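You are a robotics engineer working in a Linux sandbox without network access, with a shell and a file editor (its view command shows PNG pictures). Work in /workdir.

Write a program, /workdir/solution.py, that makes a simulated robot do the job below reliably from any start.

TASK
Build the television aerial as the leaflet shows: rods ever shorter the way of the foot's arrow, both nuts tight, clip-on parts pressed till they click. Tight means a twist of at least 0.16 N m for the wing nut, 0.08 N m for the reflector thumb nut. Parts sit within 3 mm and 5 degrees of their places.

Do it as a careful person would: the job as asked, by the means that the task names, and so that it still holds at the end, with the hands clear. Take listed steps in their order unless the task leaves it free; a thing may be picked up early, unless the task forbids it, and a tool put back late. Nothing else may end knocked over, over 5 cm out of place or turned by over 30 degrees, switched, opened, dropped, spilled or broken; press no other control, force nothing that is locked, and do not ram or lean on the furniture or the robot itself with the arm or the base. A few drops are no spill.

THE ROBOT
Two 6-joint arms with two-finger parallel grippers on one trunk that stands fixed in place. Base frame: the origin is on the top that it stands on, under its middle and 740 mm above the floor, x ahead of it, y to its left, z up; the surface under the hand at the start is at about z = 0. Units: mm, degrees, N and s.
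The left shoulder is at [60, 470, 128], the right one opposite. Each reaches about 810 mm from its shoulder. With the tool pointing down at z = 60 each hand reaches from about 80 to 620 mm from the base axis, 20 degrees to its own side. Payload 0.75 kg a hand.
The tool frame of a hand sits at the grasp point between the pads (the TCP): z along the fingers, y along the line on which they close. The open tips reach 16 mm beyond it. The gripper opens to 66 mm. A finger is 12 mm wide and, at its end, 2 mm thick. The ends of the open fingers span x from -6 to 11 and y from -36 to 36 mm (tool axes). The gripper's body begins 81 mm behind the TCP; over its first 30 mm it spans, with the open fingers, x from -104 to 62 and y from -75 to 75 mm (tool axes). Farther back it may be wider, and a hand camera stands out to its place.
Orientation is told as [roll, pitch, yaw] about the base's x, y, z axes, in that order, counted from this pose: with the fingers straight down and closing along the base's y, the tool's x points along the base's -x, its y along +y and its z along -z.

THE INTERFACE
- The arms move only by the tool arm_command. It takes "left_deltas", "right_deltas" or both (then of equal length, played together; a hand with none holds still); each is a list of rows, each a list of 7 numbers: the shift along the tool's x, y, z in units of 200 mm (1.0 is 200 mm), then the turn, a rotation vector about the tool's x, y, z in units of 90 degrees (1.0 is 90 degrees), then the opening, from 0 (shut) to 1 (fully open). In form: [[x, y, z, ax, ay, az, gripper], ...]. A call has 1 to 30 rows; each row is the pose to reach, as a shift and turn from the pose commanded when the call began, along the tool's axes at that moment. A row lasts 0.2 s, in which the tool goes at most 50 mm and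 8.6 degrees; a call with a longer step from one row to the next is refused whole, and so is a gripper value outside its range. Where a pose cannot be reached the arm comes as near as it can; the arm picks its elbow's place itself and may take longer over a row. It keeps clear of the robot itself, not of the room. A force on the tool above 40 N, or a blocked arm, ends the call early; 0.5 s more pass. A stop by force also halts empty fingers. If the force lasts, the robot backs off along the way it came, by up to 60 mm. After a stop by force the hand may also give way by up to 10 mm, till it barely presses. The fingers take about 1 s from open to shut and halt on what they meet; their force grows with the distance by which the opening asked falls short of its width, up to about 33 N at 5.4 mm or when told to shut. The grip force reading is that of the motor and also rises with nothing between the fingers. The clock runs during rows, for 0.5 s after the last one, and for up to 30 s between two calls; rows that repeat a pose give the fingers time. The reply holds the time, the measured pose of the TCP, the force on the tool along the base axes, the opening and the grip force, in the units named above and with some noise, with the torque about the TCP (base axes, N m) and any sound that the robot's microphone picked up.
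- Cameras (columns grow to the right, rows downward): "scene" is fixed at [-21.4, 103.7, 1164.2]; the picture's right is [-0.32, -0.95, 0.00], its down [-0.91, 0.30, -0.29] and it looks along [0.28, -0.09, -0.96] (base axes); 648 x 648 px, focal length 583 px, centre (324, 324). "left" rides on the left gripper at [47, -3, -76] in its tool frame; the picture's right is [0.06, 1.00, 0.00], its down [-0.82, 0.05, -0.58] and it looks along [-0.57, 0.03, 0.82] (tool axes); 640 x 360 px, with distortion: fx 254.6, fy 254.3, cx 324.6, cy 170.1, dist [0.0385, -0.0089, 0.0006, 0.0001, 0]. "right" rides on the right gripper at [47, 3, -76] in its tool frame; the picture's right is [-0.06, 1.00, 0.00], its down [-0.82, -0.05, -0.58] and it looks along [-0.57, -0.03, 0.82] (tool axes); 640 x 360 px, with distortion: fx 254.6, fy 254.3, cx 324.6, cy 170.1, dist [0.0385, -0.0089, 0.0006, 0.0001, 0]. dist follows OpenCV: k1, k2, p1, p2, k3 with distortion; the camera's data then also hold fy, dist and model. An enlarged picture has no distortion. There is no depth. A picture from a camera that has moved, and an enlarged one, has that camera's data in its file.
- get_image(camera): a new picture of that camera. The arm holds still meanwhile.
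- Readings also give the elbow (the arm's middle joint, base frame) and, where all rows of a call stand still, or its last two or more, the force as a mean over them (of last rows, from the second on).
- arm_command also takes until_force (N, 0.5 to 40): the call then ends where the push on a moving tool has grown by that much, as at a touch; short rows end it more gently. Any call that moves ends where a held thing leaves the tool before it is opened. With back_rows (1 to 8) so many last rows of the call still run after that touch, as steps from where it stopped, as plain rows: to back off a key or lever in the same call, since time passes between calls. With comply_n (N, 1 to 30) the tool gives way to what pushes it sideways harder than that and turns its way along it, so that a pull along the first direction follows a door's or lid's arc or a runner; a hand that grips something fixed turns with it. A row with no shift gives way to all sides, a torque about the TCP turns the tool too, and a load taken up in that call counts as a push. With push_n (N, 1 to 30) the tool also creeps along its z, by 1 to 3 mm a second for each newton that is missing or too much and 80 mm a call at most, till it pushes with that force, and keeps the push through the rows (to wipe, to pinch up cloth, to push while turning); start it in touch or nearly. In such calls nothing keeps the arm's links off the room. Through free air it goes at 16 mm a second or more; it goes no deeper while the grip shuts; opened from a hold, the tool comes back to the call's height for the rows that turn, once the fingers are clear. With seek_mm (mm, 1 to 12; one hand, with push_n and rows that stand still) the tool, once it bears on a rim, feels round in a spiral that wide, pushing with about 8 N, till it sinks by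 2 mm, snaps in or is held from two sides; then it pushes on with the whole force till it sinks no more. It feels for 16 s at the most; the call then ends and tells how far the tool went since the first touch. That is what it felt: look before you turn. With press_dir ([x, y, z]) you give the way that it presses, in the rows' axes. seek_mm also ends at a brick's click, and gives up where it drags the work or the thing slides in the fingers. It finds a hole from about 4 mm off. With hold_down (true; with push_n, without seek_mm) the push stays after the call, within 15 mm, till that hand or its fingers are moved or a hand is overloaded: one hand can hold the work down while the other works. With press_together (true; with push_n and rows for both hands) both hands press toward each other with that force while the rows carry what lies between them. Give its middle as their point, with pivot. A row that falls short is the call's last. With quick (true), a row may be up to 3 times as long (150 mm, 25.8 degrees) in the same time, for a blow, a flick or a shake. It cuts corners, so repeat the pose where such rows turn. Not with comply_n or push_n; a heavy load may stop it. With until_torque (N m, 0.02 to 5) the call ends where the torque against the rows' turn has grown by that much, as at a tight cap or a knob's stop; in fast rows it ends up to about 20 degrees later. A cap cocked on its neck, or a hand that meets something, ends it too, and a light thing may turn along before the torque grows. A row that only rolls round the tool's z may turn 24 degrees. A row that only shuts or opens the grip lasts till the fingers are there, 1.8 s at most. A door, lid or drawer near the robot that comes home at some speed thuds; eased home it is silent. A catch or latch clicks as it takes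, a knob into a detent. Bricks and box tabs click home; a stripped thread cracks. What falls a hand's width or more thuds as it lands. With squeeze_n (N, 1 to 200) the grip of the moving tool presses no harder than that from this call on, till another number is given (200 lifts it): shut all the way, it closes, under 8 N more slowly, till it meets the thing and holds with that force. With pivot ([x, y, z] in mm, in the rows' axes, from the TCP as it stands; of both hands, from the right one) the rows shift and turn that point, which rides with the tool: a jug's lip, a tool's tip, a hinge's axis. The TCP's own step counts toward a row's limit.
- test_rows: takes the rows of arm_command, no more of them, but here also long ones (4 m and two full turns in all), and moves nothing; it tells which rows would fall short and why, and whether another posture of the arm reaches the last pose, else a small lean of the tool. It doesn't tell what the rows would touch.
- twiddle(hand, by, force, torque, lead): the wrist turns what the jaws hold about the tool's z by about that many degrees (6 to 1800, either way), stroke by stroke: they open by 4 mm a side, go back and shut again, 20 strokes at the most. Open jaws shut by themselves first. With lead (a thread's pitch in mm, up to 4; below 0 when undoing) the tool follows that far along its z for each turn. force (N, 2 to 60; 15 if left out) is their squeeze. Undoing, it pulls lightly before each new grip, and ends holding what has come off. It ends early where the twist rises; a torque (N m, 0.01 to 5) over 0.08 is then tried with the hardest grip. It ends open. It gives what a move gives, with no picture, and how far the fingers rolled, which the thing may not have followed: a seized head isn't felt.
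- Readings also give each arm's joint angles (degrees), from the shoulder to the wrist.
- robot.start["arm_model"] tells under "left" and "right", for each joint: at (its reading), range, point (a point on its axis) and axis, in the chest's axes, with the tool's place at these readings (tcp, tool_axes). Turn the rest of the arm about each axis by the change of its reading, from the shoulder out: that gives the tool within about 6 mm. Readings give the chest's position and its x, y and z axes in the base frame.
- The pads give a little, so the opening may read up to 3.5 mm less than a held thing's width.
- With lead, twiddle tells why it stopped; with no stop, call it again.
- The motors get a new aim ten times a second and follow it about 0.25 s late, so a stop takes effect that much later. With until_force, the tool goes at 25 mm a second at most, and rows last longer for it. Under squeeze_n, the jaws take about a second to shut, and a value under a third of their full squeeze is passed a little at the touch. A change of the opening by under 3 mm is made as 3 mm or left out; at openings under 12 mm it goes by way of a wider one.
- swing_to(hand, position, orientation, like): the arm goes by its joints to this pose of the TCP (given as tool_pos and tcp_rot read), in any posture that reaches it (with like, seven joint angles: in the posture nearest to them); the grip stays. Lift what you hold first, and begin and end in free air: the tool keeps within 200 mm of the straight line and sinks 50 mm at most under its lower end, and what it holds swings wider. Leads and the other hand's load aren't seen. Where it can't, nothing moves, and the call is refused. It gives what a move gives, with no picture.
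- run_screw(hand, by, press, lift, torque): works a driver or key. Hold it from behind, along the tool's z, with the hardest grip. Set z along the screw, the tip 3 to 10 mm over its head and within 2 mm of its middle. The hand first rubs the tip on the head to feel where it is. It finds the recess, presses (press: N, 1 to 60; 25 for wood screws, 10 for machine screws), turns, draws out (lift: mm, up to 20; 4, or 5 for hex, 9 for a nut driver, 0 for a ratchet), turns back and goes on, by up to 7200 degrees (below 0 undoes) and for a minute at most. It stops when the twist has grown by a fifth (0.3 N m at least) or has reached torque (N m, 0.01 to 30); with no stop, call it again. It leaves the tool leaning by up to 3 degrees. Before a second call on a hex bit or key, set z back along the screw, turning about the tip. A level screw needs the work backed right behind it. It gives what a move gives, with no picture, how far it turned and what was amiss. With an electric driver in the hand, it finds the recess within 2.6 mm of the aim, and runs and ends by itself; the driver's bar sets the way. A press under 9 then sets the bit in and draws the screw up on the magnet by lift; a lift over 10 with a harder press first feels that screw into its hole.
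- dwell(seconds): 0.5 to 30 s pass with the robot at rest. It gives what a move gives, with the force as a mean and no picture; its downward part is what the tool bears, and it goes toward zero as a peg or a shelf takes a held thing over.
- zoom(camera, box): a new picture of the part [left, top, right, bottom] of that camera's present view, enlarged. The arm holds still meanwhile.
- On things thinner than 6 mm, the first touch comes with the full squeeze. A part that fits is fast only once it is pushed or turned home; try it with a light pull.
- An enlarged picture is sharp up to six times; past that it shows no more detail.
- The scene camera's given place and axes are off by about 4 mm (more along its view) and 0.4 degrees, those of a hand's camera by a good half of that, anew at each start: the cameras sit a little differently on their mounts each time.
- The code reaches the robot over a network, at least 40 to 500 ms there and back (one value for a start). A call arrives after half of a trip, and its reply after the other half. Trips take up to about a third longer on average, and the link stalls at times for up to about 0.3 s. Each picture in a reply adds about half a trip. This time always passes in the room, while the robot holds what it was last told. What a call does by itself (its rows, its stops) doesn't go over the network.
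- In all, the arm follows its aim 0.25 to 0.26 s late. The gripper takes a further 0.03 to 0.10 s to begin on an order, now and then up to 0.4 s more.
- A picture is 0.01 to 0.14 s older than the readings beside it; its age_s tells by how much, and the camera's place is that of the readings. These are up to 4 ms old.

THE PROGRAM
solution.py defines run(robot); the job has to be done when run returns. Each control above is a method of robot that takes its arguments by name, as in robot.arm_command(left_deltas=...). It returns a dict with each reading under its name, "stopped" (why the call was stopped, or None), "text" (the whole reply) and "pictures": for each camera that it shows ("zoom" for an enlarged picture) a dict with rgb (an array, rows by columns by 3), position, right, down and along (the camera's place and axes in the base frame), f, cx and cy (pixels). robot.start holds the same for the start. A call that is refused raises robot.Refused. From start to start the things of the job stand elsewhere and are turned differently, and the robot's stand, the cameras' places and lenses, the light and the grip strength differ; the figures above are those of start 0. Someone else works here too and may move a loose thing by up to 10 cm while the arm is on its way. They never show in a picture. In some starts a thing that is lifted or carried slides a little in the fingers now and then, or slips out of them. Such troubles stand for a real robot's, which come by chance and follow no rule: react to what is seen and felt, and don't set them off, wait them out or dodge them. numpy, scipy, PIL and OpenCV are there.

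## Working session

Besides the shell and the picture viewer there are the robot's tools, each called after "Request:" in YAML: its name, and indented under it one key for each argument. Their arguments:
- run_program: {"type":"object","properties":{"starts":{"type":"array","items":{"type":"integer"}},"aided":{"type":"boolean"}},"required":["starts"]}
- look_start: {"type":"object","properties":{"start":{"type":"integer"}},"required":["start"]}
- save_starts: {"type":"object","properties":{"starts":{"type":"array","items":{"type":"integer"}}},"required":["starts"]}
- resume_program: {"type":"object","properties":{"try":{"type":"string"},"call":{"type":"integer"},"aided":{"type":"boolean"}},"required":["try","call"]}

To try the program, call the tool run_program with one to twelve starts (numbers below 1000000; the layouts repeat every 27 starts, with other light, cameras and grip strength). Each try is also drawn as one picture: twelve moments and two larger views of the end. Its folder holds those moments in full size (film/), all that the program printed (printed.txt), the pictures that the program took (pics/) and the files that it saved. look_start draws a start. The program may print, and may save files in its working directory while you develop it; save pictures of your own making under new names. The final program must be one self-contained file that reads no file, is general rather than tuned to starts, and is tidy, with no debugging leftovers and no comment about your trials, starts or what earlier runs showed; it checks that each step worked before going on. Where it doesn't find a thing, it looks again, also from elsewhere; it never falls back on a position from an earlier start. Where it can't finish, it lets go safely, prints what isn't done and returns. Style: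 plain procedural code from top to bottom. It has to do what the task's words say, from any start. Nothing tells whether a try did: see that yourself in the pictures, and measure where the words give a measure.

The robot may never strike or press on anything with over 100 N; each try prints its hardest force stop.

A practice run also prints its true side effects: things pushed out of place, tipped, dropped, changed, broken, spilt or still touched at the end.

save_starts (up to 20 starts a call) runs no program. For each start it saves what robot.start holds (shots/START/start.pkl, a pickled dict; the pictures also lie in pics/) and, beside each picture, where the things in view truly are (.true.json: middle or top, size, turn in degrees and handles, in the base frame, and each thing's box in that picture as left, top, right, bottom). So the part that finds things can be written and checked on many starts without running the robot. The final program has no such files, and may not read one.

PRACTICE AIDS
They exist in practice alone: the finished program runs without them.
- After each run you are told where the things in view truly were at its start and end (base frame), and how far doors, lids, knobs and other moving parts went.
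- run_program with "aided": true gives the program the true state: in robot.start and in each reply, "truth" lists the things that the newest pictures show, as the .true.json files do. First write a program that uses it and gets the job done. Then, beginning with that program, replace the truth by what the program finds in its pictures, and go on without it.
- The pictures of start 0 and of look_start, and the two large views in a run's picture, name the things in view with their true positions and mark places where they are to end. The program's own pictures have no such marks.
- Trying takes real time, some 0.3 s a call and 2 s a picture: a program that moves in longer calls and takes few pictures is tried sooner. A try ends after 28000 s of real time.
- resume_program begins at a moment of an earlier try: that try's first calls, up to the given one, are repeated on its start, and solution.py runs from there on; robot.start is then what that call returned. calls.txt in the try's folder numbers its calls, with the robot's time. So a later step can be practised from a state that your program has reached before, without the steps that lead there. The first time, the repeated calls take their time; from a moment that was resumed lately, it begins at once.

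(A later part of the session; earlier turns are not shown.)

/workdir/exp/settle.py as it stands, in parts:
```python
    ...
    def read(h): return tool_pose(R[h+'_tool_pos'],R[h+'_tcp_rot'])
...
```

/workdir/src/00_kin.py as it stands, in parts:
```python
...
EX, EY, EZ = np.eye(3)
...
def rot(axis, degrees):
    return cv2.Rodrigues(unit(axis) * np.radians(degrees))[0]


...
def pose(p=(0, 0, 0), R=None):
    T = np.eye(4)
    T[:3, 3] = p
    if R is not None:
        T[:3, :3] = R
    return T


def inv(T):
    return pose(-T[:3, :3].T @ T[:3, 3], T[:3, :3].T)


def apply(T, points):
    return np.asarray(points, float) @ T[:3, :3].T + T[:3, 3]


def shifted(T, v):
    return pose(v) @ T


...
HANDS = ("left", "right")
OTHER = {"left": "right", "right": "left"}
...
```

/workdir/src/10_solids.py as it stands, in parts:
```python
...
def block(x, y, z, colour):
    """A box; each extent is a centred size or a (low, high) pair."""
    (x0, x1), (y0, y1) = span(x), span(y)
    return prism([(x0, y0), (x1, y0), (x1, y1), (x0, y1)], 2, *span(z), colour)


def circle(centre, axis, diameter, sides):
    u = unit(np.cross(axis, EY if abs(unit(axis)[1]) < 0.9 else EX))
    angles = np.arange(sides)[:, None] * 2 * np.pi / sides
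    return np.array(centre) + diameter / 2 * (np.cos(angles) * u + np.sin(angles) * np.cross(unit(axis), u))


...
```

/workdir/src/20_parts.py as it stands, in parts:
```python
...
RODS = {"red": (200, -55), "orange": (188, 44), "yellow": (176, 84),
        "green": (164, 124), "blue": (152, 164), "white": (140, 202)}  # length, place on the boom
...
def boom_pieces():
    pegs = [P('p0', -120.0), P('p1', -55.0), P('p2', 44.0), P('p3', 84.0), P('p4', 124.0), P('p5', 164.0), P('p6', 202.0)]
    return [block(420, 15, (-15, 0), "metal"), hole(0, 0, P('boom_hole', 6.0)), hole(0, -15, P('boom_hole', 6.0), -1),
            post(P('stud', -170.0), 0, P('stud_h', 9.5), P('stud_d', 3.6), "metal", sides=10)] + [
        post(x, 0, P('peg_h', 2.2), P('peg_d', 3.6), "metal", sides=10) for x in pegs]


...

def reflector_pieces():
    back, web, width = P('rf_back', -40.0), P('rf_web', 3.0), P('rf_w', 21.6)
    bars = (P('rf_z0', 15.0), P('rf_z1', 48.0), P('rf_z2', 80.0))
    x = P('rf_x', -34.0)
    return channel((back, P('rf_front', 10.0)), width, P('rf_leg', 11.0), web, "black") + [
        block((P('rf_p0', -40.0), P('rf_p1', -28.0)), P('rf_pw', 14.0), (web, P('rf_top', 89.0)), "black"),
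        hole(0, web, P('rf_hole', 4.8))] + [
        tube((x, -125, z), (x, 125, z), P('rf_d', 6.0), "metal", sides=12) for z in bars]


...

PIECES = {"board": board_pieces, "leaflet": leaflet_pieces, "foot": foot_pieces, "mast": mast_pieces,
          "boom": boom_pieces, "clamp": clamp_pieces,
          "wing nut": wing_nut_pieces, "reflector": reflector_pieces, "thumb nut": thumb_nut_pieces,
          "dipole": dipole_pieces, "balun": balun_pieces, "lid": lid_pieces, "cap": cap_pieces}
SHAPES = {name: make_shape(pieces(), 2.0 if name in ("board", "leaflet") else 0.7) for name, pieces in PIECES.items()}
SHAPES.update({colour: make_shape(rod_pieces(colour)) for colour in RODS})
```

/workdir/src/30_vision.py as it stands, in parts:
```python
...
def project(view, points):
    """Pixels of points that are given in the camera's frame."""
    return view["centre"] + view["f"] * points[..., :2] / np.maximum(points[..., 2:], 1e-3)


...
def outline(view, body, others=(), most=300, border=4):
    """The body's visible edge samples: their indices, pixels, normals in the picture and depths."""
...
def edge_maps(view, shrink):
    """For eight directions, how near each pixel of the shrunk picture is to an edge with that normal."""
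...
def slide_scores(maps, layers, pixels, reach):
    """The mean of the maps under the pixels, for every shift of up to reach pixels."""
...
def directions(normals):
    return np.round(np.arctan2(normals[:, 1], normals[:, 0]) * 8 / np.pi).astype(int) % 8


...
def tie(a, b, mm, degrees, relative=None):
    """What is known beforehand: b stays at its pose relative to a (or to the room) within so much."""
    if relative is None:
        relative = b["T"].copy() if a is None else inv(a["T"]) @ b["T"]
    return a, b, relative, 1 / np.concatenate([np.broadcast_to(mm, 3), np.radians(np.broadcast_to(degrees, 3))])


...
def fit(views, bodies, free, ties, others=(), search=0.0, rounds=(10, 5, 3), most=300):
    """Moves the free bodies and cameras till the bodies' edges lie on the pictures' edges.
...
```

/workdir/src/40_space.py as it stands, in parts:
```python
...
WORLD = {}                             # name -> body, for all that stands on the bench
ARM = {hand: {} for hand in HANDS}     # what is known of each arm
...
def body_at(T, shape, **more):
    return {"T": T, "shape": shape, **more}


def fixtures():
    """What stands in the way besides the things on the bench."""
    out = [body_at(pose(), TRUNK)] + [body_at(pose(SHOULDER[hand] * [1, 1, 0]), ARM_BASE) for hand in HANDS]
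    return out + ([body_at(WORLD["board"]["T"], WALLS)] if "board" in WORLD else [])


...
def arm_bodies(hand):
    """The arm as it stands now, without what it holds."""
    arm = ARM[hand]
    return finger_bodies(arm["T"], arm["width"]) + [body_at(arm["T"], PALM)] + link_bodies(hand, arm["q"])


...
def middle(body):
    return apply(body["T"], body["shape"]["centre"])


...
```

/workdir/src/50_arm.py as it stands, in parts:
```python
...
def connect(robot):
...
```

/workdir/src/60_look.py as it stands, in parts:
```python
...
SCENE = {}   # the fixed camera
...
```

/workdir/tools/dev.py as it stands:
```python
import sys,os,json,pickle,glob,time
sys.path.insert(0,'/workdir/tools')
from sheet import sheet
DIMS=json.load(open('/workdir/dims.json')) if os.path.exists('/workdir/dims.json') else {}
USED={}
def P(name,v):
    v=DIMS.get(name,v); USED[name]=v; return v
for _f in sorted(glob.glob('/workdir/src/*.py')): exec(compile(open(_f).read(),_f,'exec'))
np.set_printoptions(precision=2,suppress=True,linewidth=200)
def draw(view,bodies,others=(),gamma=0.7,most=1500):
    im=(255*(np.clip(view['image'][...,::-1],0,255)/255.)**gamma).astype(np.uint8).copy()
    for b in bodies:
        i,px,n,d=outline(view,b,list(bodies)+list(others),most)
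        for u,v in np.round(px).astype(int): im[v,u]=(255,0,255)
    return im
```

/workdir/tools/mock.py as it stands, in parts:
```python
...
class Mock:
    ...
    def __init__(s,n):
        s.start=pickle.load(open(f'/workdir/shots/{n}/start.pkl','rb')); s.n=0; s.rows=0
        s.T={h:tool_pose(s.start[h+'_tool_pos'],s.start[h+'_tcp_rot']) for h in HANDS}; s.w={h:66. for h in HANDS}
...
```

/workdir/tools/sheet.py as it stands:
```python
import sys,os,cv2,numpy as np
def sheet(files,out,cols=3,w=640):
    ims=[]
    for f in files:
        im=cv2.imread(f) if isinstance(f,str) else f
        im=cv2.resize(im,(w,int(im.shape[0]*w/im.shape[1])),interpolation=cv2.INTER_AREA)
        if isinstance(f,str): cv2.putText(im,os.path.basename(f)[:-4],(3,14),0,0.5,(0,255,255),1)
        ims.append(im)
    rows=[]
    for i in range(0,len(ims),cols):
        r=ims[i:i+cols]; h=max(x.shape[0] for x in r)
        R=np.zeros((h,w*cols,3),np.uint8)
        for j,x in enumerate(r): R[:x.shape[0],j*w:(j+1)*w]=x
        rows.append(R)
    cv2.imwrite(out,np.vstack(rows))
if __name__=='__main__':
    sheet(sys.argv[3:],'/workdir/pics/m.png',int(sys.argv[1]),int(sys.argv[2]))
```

```bash
cd /workdir && cat > src/70_find.py <<'E'


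# ---------------------------------------------------------------- finding things whose place is not known
# A colour is a range of log(red / green), log(blue / green) and log brightness, in the light that makes the mat MAT.

MAT = np.array([-0.33, -0.14, 0.0], np.float32)
COLOURS = {"metal": ((-0.15, 0.06), (-0.08, 0.07), (-0.25, 2)), "grey": ((-0.08, 0.03), (-0.03, 0.06), (0, 0.9)),
           "white": ((-0.08, 0.05), (-0.1, 0.03), (0.2, 2)), "black": ((-0.12, 0.05), (-0.06, 0.06), (-3, -0.35)),
           "dark": ((-0.1, 0.05), (-0.05, 0.08), (-3, -0.1)), "red": ((0.6, 2), (-0.25, 0.05), (-0.8, 0.4)),
           "orange": ((0.35, 0.8), (-1.1, -0.45), (-0.5, 0.5)), "yellow": ((0, 0.2), (-2, -0.8), (-0.35, 0.7)),
           "green": ((-1.1, -0.5), (-0.8, -0.35), (-0.7, 0.3)), "blue": ((-0.7, -0.25), (0.38, 0.9), (-0.7, 0.3)),
           "brass": ((0.05, 0.4), (-1.3, -0.55), (-0.8, 0.3)), "board": ((-0.6, -0.3), (-0.65, -0.32), (-0.9, -0.15)),
           "mat": ((-0.4, -0.26), (-0.18, -0.1), (-0.35, 0.3)), "wood": ((0.05, 0.25), (-0.42, -0.22), (-0.5, 0.4))}
LABELS = {colour: i + 1 for i, colour in enumerate(COLOURS)}
LIGHT = {}   # camera -> how it shows the mat

UPRIGHT, UPTURNED, ON_SIDE, ON_END = np.eye(3), rot(EX, 180), rot(EX, 90), rot(EY, 90)
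# For each part, in the order of the search: the colour and point to look for, its turn of symmetry and how it may lie.
LOOKS = {"boom": ("metal", (0, 0, -7.5), 360, [UPRIGHT, ON_SIDE, ON_SIDE.T, UPTURNED]),
         "reflector": ("black", (-15, 0, 0), 360, [UPRIGHT, ON_END.T, rot(EY, 115)]),
         "dipole": ("black", (0, 0, 12), 180, [UPRIGHT, UPTURNED]),
         "mast": ("metal", (0, 0, 60), 360, [ON_SIDE, UPRIGHT]),
         **{colour: (colour, (0, 0, 2), 360, [UPRIGHT, ON_END, rot(EY, 125), UPTURNED]) for colour in RODS},
         "lid": ("grey", (0, 0, 0), 180, [UPRIGHT, UPTURNED]),
         "balun": ("brass", (0, 0, 18), 180, [UPRIGHT, rot(EX, 115), rot(EX, -115), rot(EY, 112), rot(EY, -112)]),
         "clamp": ("metal", (0, 0, 0), 180, [UPRIGHT, UPTURNED, ON_SIDE, ON_SIDE.T, ON_END, ON_END.T]),
         "wing nut": ("metal", (0, 0, 7), 360, [ON_SIDE, UPRIGHT, UPTURNED]),
         "thumb nut": ("brass", (0, 0, 8), 360, [UPRIGHT, UPTURNED, ON_SIDE]),
         "cap": ("red", (0, 0, 8), 360, [UPRIGHT, UPTURNED, ON_SIDE])}
ROUND = ("thumb nut", "cap")


def tints(image):
    red, green, blue = np.moveaxis(np.log(image + 12), -1, 0)
    return np.stack([red - green, blue - green, np.log(image.mean(-1) + 12)], -1)


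def likeness(tint, colour):
    low, high = np.array(COLOURS[colour], np.float32).T
    beyond = np.maximum(np.maximum(low - tint, tint - high), 0) / np.array([0.07, 0.07, 0.18], np.float32)
    return 1 / (1 + np.sum(beyond * beyond, -1)) ** 1.5


def paint(view, bodies, skip=()):
    """A picture of the bodies in which each pixel holds the label of its colour."""
    canvas, back = np.zeros(view["size"][::-1], np.uint8), inv(view["camera"]["T"])
    for body in bodies:
        for solid in sorted(body["shape"]["solids"], key=lambda s: -s["size"]):
            corners = apply(back @ body["T"], solid["corners"])
            if corners[:, 2].max() > 20 and solid["colour"] not in skip:
                corners[:, 2] = np.maximum(corners[:, 2], 5)
                hull = cv2.convexHull(np.int32(16 * np.clip(project(view, corners), -2e4, 2e4)))
                cv2.fillConvexPoly(canvas, hull, LABELS[solid["colour"]], shift=4)
    return canvas


def light_of(view):
    """How the view shows the mat; where too little of it is in sight, as that camera last did."""
    name = view["camera"].get("hand", "scene")
    if "board" in WORLD:
        mat = paint(view, [*WORLD.values(), *view["blind"]])[::5, ::5] == LABELS["mat"]
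        if mat.sum() > 400:
            LIGHT[name] = np.median(tints(view["image"][::5, ::5][mat]), 0)
    return LIGHT.get(name, np.median(tints(view["image"][::5, ::5]), (0, 1)))


def level_view(view, low, high, scale):
    """The view as from the same eye looking straight down, of the bench from low to high at scale pixels a mm."""
    eye, down = view["camera"]["T"][:3, 3], rot(EX, 180)
    out = {"camera": {"T": pose(eye, down)}, "f": scale * (eye[2] - 12), "faint": view["faint"],
           "centre": scale * np.array([eye[0] - low[0], high[1] - eye[1]]),
           "size": np.int32(scale * np.subtract(high, low)[:2])}
    lenses = [np.array([[v["f"], 0, v["centre"][0]], [0, v["f"], v["centre"][1]], [0, 0, 1]]) for v in (view, out)]
    warp, size = lenses[1] @ down.T @ view["camera"]["T"][:3, :3] @ np.linalg.inv(lenses[0]), out["size"].tolist()
    if "light" not in view:
        view["light"] = light_of(view)
        view["clear"] = np.uint8((paint(view, view["blind"]) == 0) & view["image"].any(2))
    out["image"] = cv2.warpPerspective(view["image"], warp, size, borderMode=cv2.BORDER_REPLICATE)
    out["clear"] = cv2.erode(cv2.warpPerspective(view["clear"], warp, size), np.ones((7, 7))) > 0
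    out["tint"] = tints(out["image"]) - view["light"] + MAT
    return out


def support_height(points):
    """The height of the bench, a board or the foot's plate under each of the points."""
    height = np.zeros(len(points))
    for name in ("board", "tray", "foot"):
        if name in WORLD:
            plate = WORLD[name]["shape"]["solids"][0]["corners"].max(0)
            inside = np.all(np.abs(apply(inv(WORLD[name]["T"]), points)[:, :2]) < plate[:2], 1)
            height[inside] = WORLD[name]["T"][2, 3] + plate[2]
    return height


def laid_down(T, shape, eye):
    """The pose moved along the line of sight till the shape rests on what is under it."""
    points = apply(T, shape["probes"])
    ray = eye - apply(T, shape["centre"])
    return shifted(T, ray / ray[2] * np.max(support_height(points) - points[:, 2]))


def slide(level, shape, T, reach, near=None):
    """Slides the shape over the level view by up to reach mm; gives the best score and pose."""
    body, scale = body_at(T, shape), level["f"] / (level["camera"]["T"][2, 3] - 12)
    reach = int(reach * scale)
    _, pixels, normals, _ = outline(level, body, most=120 if near is None else 400, border=-reach)
    labels = paint(level, [body])
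    rows, columns = np.nonzero(labels)
    if near is not None:
        keep = np.flatnonzero(np.linalg.norm(pixels - near, axis=1) < 30 * scale)
        pixels, normals = pixels[keep[::1 + len(keep) // 70]], normals[keep[::1 + len(keep) // 70]]
        keep = np.hypot(columns - near[0], rows - near[1]) < 30 * scale
        rows, columns = rows[keep], columns[keep]
    if len(pixels) < 8 or not len(rows):
        return 0, T
    inside, found = np.column_stack([columns, rows]), labels[rows, columns]
    groups = [inside[found == label] for label in np.unique(found)]
    inside = np.vstack([group[np.linspace(0, len(group) - 1, 6 + 30 * len(group) // len(inside)).astype(int)] for group in groups])
    scores = (0.6 * slide_scores(level["edges"], directions(normals), pixels, reach)
              + 0.4 * slide_scores(level["colours"], labels[inside[:, 1], inside[:, 0]] - 1, inside, reach))
    v, u = np.unravel_index(np.argmax(scores), scores.shape)
    mm = (level["camera"]["T"][2, 3] - middle(body)[2]) / level["f"]
    return scores[v, u], shifted(T, mm * np.array([u - reach, reach - v, 0]))


def prepare(level, known, colours):
    """Adds the maps that slide needs; what is hidden or belongs to a known thing counts for little."""
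    taken = cv2.dilate(paint(level, known, ("mat", "dark")), np.ones((3, 3))) > 0
    level["free"] = level["clear"] & ~taken
    level["edges"] = np.where(level["free"], edge_maps(level, 1), np.float32(0.25))
    level["colours"] = np.zeros((len(COLOURS), *taken.shape), np.float32)
    for colour in colours:
        level["colours"][LABELS[colour] - 1] = np.where(level["free"], likeness(level["tint"], colour), 0.25)
    return level


def turned_about(T, point, degrees):
    return pose(point) @ pose(R=rot(EZ, degrees)) @ pose(-np.asarray(point)) @ T


def guesses(view, name, spot, known, reach=9):
    """The likeliest poses of the part whose marked point shows at this spot of the bench."""
    _, anchor, symmetry, rests = LOOKS[name]
    shape, eye = SHAPES[name], view["camera"]["T"][:3, 3]
    half = (2 if name == "boom" else 1.1) * shape["radius"] + reach + 25
    scale = 1.0 if shape["radius"] > 40 else 1.5
    level = prepare(level_view(view, spot - half, spot + half, scale), known, {s["colour"] for s in shape["solids"]})
    near, rough = project(level, apply(inv(level["camera"]["T"]), spot)), []
    for rest in rests:
        turns = 1 if name in ROUND and abs(rest[2, 2]) > 0.9 else (180 if abs(rest[2, 2]) > 0.9 and name not in ("boom", "reflector") else symmetry)
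        tries = []
        for yaw in range(0, turns, 15):
            R = rot(EZ, yaw) @ rest
            T = laid_down(laid_down(pose(spot - R @ anchor, R), shape, eye), shape, eye)
            tries.append(slide(level, shape, T, reach, near if shape["radius"] > 40 else None))
        rough += sorted(tries, key=lambda t: -t[0])[:3]
    rough.sort(key=lambda t: -t[0])
    if shape["radius"] > 40 and rough[0][0] > 0.4:
        for i, (_, T) in enumerate(rough[:6]):
            for step in (4, 1.3):
                rough[i] = max((slide(level, shape, turned_about(T, apply(T, anchor), k * step), 5) for k in range(-2, 3)), key=lambda t: t[0])
                T = rough[i][1]
            if name == "boom":
                T = max((slide(level, shape, T @ pose(EX * x), 11) for x in range(-200, 201, 20)), key=lambda t: t[0])[1]
                rough[i] = max((slide(level, shape, turned_about(T, T[:3, 3], k * 0.4), 4) for k in range(-3, 4)), key=lambda t: t[0])
        rough = sorted(rough[:6], key=lambda t: -t[0])
    return [t for t in rough[:6] if t[0] > max(0.4, rough[0][0] - 0.12)]


def seeds(level, name, known, count):
    """The spots of the bench that stand out most in the colour of the part."""
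    colour, scale = LOOKS[name][0], level["f"] / (level["camera"]["T"][2, 3] - 12)
    if "odd" not in level:
        coarse = np.uint8(np.clip(128 + 80 * level["tint"][::3, ::3], 0, 255))
        ground = (np.float32(cv2.resize(cv2.medianBlur(coarse, 25), level["size"].tolist())) - 128) / 80
        level["odd"] = np.minimum(np.linalg.norm((level["tint"] - ground) * [5, 5, 3], axis=2), 1).astype(np.float32)
    free = level["clear"] & (cv2.dilate(paint(level, known, ("mat", "dark")), np.ones((5, 5))) == 0)
    strength = cv2.GaussianBlur(likeness(level["tint"], colour) * level["odd"] * free, (0, 0), scale * (2.5 if name == "balun" else 5))
    out = []
    while len(out) < count and strength.max() > 0.08:
        v, u = np.unravel_index(np.argmax(strength), strength.shape)
        cv2.circle(strength, (int(u), int(v)), int(20 * scale), 0, -1)
        out.append(level["camera"]["T"][:3, 3] * [1, 1, 0] + [*((u, v) - level["centre"]) * [1, -1] / scale, 12])
    return out


def rest_ties(body):
    """A loose part lies on what is under it, about as flat as it does now."""
    up = np.abs(body["T"][2, :3])
    return [tie(None, body, 6 - 5 * up ** 8, 10 - 2 * up)]


def judge(views, body, known):
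    """Fits the body to the views and scores how well its edges and colours agree with them."""
    eye = views[0]["camera"]["T"][:3, 3]
    for rounds in ((9, 6), (4, 3)):
        _, matches = fit(views, [body], [body], rest_ties(body), known, rounds=rounds, most=500)
        if rounds[0] > 5:
            body["T"] = laid_down(body["T"], body["shape"], eye)
    if body["seen"] < 20:
        return 0.0
    agreement = []
    for view in views:
        low = middle(body) - 1.3 * body["shape"]["radius"] - 10
        level = level_view(view, low, 2 * middle(body) - low, 1.5)
        labels = paint(level, [body]) * (level["clear"] & (paint(level, known, ("mat", "dark")) == 0))
        agreement += [(likeness(level["tint"][labels == label], colour).mean(), np.sqrt(np.sum(labels == label)))
                      for colour, label in LABELS.items() if np.any(labels == label)]
    body["colour"] = np.average([a for a, _ in agreement], weights=[w for _, w in agreement]) if agreement else 0.0
    body["shown"] = body["seen"] / max(sum(len(outline(dict(v, blind=()), body, most=500, border=-5000)[0]) for v in views), 1)
    body["edges"] = np.mean(np.concatenate([m["weight"] for m in matches]))
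    return body["edges"] + 0.5 * body["colour"]
E
python - <<'E'
import re
s=open('/workdir/src/20_parts.py').read()
s=s.replace('''    return [block(420, 15, (-15, 0), "metal"), hole''','''    return [block(420, 15, (-15, 0), "metal"), hole''')
s=s.replace('''PIECES = {"board": board_pieces,''','''def tray_pieces():
    return [block(P('tr_x', 170.0), P('tr_y', 340.0), (0, 8), "mat")]


PIECES = {"board": board_pieces, "tray": tray_pieces,''').replace('("board", "leaflet")','("board", "tray", "leaflet")')
open('/workdir/src/20_parts.py','w').write(s)
E
cat > tools/survey.py <<'E'
from dev import *
import dev
NAMES={'aerial boom':'boom','boom clamp':'clamp','reflector grid':'reflector','balun board':'balun','aerial mast':'mast','wing nut':'wing nut','reflector thumb nut':'thumb nut','dipole loop':'dipole','grey dipole lid':'lid','red dust cap':'cap',**{c+' aerial rod':c for c in RODS}}
def truth(n):
    return {NAMES.get(t['name'],t['name']):t for c in('left','right','scene') for t in json.load(open(f'/workdir/shots/{n%27}/pics/000_{c}.true.json'))['things']}
class Fake:
    def __init__(s,n): s.start=pickle.load(open(f'/workdir/shots/{n}/start.pkl','rb'))
def unslim(s,hand=None):
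    for h in HANDS: ARM[h].update(s['arms'][h])
    cam=SCENE if hand is None else {'T':s['T'].copy(),'hand':hand,'q':ARM[hand]['q']}
    v=dict(camera=cam,f=s['f'],centre=s['centre'],image=np.float32(s['image']),size=np.array(s['image'].shape[1::-1]),faint=s['faint'])
    if hand is None: SCENE['T']=s['T'].copy(); v['blind']=arm_bodies('left')+arm_bodies('right')+fixtures()[:3]
    else: v['blind']=[dict(b,halo=1.0) for h in HANDS for b in arm_bodies(h)[:2]]+arm_bodies(OTHER[hand])[2:]+fixtures()[:3]
    return v
def load(n):
    WORLD.clear(); LIGHT.clear(); connect(Fake(n)); return pickle.load(open(glob.glob(f'/workdir/runs/*_start{n}/survey.pkl')[-1],'rb'))
def report(name,b,t):
    if t is None: return f'{name:10s} no truth'
    R=b['T'][:3,:3]; tilt=np.degrees(np.arccos(np.clip(R[2,2],-1,1))); yaw=np.degrees(np.arctan2(R[1,0],R[0,0]))
    return f"{name:10s} d={middle(b)-t['centre']} tilt {tilt:.0f}/{t['tilt']} yaw {yaw:.0f}/{t['yaw']:.0f}"
E
cat > /tmp/a.py <<'E'
import sys; sys.path.insert(0,'/workdir/tools')
from survey import *
for n in map(int,sys.argv[1:]):
    D=load(n); v=unslim(D['scene']); tr=truth(n); y={11:-170,2:30,16:30}.get(n,-70)
    WORLD['board']=body_at(pose((340,y,0),rot(EZ,-90)),SHAPES['board']); WORLD['foot']=body_at(pose((365,y,8),rot(EZ,-90)),SHAPES['foot'])
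    fit([v],list(WORLD.values()),[SCENE],[tie(None,SCENE,6,.5)],search=20)
    WORLD['tray']=t=body_at(pose((340,y-580,0),rot(EZ,-90)),SHAPES['tray']); fit([v],[t],[t],[tie(None,t,(20,20,.1),(.1,.1,3))],search=20); print('tray',t['T'][:3,3]-[340,y,0],t['matched'])
    L=level_view(v,(10,-720),(600,620),1.0)
    for name in LOOKS:
        t0=time.time(); known=list(WORLD.values()); res=[]
        G=sorted([g for s in seeds(L,name,known,4) for g in guesses(v,name,s,known)],key=lambda g:-g[0])[:6]
        t1=time.time()
        for sc,T in G:
            b=body_at(T,SHAPES[name]); res.append((judge([v],b,known),sc,b))
        res.sort(key=lambda r:-r[0])
        if not res: print(name,'none'); continue
        s,sc,b=res[0]
        print(report(name,b,tr.get(name)),'| %.2f e%.2f c%.2f sh%.2f sl%.2f'%(s,b.get('edges',0),b.get('colour',0),b.get('shown',0),sc),[round(r[0],2).item() for r in res[1:3] if r[0]],'t %.1f %.1f'%(t1-t0,time.time()-t1))
        if s>0.9: WORLD[name]=b
E
python /tmp/a.py 2 5
```

```text
tray [  -0.06 -579.09   -0.  ] 0.94
boom       d=[383.37  55.38   0.43] tilt 179/90 yaw -88/91 | 1.11 e0.62 c0.99 sh1.00 sl0.74 [1.11, 1.11] t 6.7 0.5
reflector  d=[ 14.41 -66.94   0.75] tilt 1/0 yaw 90/-90 | 0.58 e0.35 c0.45 sh1.00 sl0.43 [] t 1.7 0.0
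dipole     d=[-0.95  0.56  0.49] tilt 1/0 yaw 90/-90 | 1.04 e0.58 c0.91 sh1.00 sl0.72 [0.94] t 0.8 0.1
mast       d=[-11.54  -4.11   3.67] tilt 97/96 yaw -71/-72 | 0.92 e0.59 c0.66 sh1.00 sl0.51 [0.92, 0.91] t 0.6 0.2
red        d=[-0.7   0.36  1.33] tilt 88/90 yaw -6/-5 | 1.00 e0.57 c0.85 sh1.00 sl0.68 [0.99, 0.99] t 0.7 0.2
orange     d=[-0.53 -0.59 -0.58] tilt 2/0 yaw 90/-90 | 1.07 e0.63 c0.88 sh1.00 sl0.66 [0.96, 0.95] t 0.3 0.2
yellow     d=[ -7.18 953.82  -7.49] tilt 5/0 yaw 133/-90 | 0.60 e0.32 c0.56 sh1.00 sl0.40 [0.56] t 0.7 0.1
green      d=[-0.32 -0.38 -0.6 ] tilt 1/0 yaw 89/-90 | 1.05 e0.62 c0.86 sh1.00 sl0.65 [0.93, 0.92] t 0.7 0.2
blue       d=[-0.37 -0.58 -0.64] tilt 1/0 yaw 90/-90 | 0.99 e0.57 c0.84 sh1.00 sl0.62 [0.92, 0.9] t 0.6 0.2
white      d=[  42.59 -223.66    1.4 ] tilt 13/0 yaw 93/-90 | 0.76 e0.44 c0.63 sh1.00 sl0.47 [0.76, 0.75] t 0.8 0.2
lid        d=[-1.26  0.28  1.3 ] tilt 4/0 yaw 91/-90 | 1.28 e0.82 c0.91 sh0.92 sl0.63 [1.28, 1.03] t 0.2 0.2
balun none
clamp      d=[60.63 80.86  6.89] tilt 82/0 yaw 90/-83 | 1.05 e0.55 c1.00 sh0.96 sl0.63 [1.0, 0.94] t 0.5 0.2
wing nut   d=[ 168.63 -208.63    2.06] tilt 6/90 yaw 70/120 | 1.01 e0.56 c0.90 sh1.00 sl0.57 [0.97, 0.95] t 0.3 0.1
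thumb nut  d=[216.51 875.81   0.26] tilt 6/90 yaw -5/-94 | 0.97 e0.48 c0.98 sh1.00 sl0.58 [0.96, 0.96] t 0.2 0.1
cap        d=[0.4  0.52 0.28] tilt 165/0 yaw -3/-2 | 1.05 e0.60 c0.89 sh1.11 sl0.72 [0.98, 0.92] t 0.1 0.1
tray [  -0.16 -583.76   -0.  ] 0.9411764705882353
boom       d=[320.8    0.31  -7.6 ] tilt 176/0 yaw 92/-90 | 1.08 e0.59 c0.98 sh1.00 sl0.75 [1.08, 1.08] t 6.3 0.4
reflector  d=[-313.14 -447.88  -46.85] tilt 115/0 yaw -99/-90 | 0.69 e0.25 c0.88 sh1.00 sl0.44 [0.68, 0.61] t 1.4 0.1
dipole     d=[-0.1   0.29  0.25] tilt 1/0 yaw 90/-90 | 1.20 e0.74 c0.91 sh1.00 sl0.71 [1.06, 0.66] t 0.7 0.2
mast none
red        d=[-0.09 -0.34 -0.72] tilt 0/0 yaw 90/-90 | 1.18 e0.73 c0.89 sh1.00 sl0.68 [1.01, 0.99] t 0.4 0.2
orange     d=[-0.16 -0.    0.4 ] tilt 85/90 yaw 1/-6 | 0.98 e0.56 c0.83 sh1.00 sl0.73 [0.98, 0.98] t 0.8 0.2
yellow     d=[-0.35 -0.69  0.01] tilt 119/119 yaw 93/-87 | 1.20 e0.76 c0.88 sh1.00 sl0.68 [1.2, 1.19] t 0.7 0.2
green      d=[-0.15 -0.26 -0.58] tilt 0/0 yaw 90/-90 | 1.19 e0.75 c0.89 sh1.00 sl0.64 [1.03, 1.0] t 0.5 0.2
blue       d=[-0.07 -0.39 -0.68] tilt 0/0 yaw 90/-90 | 1.19 e0.76 c0.87 sh1.00 sl0.63 [0.98, 0.96] t 0.2 0.2
white      d=[-143.   -228.26   -1.67] tilt 121/0 yaw 88/-90 | 0.70 e0.41 c0.58 sh1.00 sl0.42 [0.69, 0.69] t 0.8 0.2
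lid        d=[-0.19  0.27  0.34] tilt 2/0 yaw 90/-90 | 1.29 e0.84 c0.89 sh1.00 sl0.65 [1.29, 0.93] t 0.2 0.2
balun      d=[-0.5   0.05  0.07] tilt 1/0 yaw 47/-133 | 1.01 e0.73 c0.55 sh1.00 sl0.58 [] t 0.5 0.0
clamp      d=[102.63 590.67  16.28] tilt 79/0 yaw 61/118 | 1.16 e0.67 c1.00 sh1.01 sl0.58 [1.01, 1.01] t 0.4 0.1
wing nut   d=[  13.14 -206.22    2.33] tilt 11/90 yaw -1/-171 | 0.96 e0.49 c0.95 sh0.99 sl0.57 [0.95, 0.93] t 0.3 0.1
thumb nut  d=[ 0.11 -0.01 -0.  ] tilt 3/0 yaw -2/-180 | 1.15 e0.81 c0.69 sh1.00 sl0.69 [0.95, 0.95] t 0.2 0.1
cap        d=[ 0.22  0.13 -0.38] tilt 1/0 yaw -7/-77 | 1.14 e0.72 c0.83 sh1.00 sl0.76 [1.12] t 0.1 0.0
```

```bash
cd /workdir && cat > /tmp/b.py <<'E'
import sys; sys.path.insert(0,'/workdir/tools')
from survey import *
ims=[]
for n in map(int,sys.argv[1:]):
    D=load(n); v=unslim(D['scene']); tr=truth(n); y={11:-170,2:30,16:30}.get(n,-70)
    WORLD['board']=body_at(pose((340,y,0),rot(EZ,-90)),SHAPES['board']); WORLD['foot']=body_at(pose((365,y,8),rot(EZ,-90)),SHAPES['foot'])
    fit([v],list(WORLD.values()),[SCENE],[tie(None,SCENE,6,.5)],search=20)
    WORLD['tray']=t=body_at(pose((340,y-580,0),rot(EZ,-90)),SHAPES['tray'])
    L=level_view(v,(10,-720),(600,620),1.0); seeds(L,'boom',list(WORLD.values()),4)
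    im=np.uint8(L['image'][...,::-1]); im[~L['clear']]//=3
    m=np.uint8(255*np.stack([likeness(L['tint'],c)*L['odd']*L['clear'] for c in('metal','black','brass')],-1))
    ims+=[np.rot90(im),np.rot90(m)]
ims=[cv2.resize(i,None,fx=.7,fy=.7,interpolation=cv2.INTER_AREA) for i in ims]
cv2.imwrite('/tmp/v/a.png',np.vstack([np.hstack(ims[i:i+2]) for i in range(0,len(ims),2)]))
E
python /tmp/b.py 2 5 9
```

```text
(no output)
```

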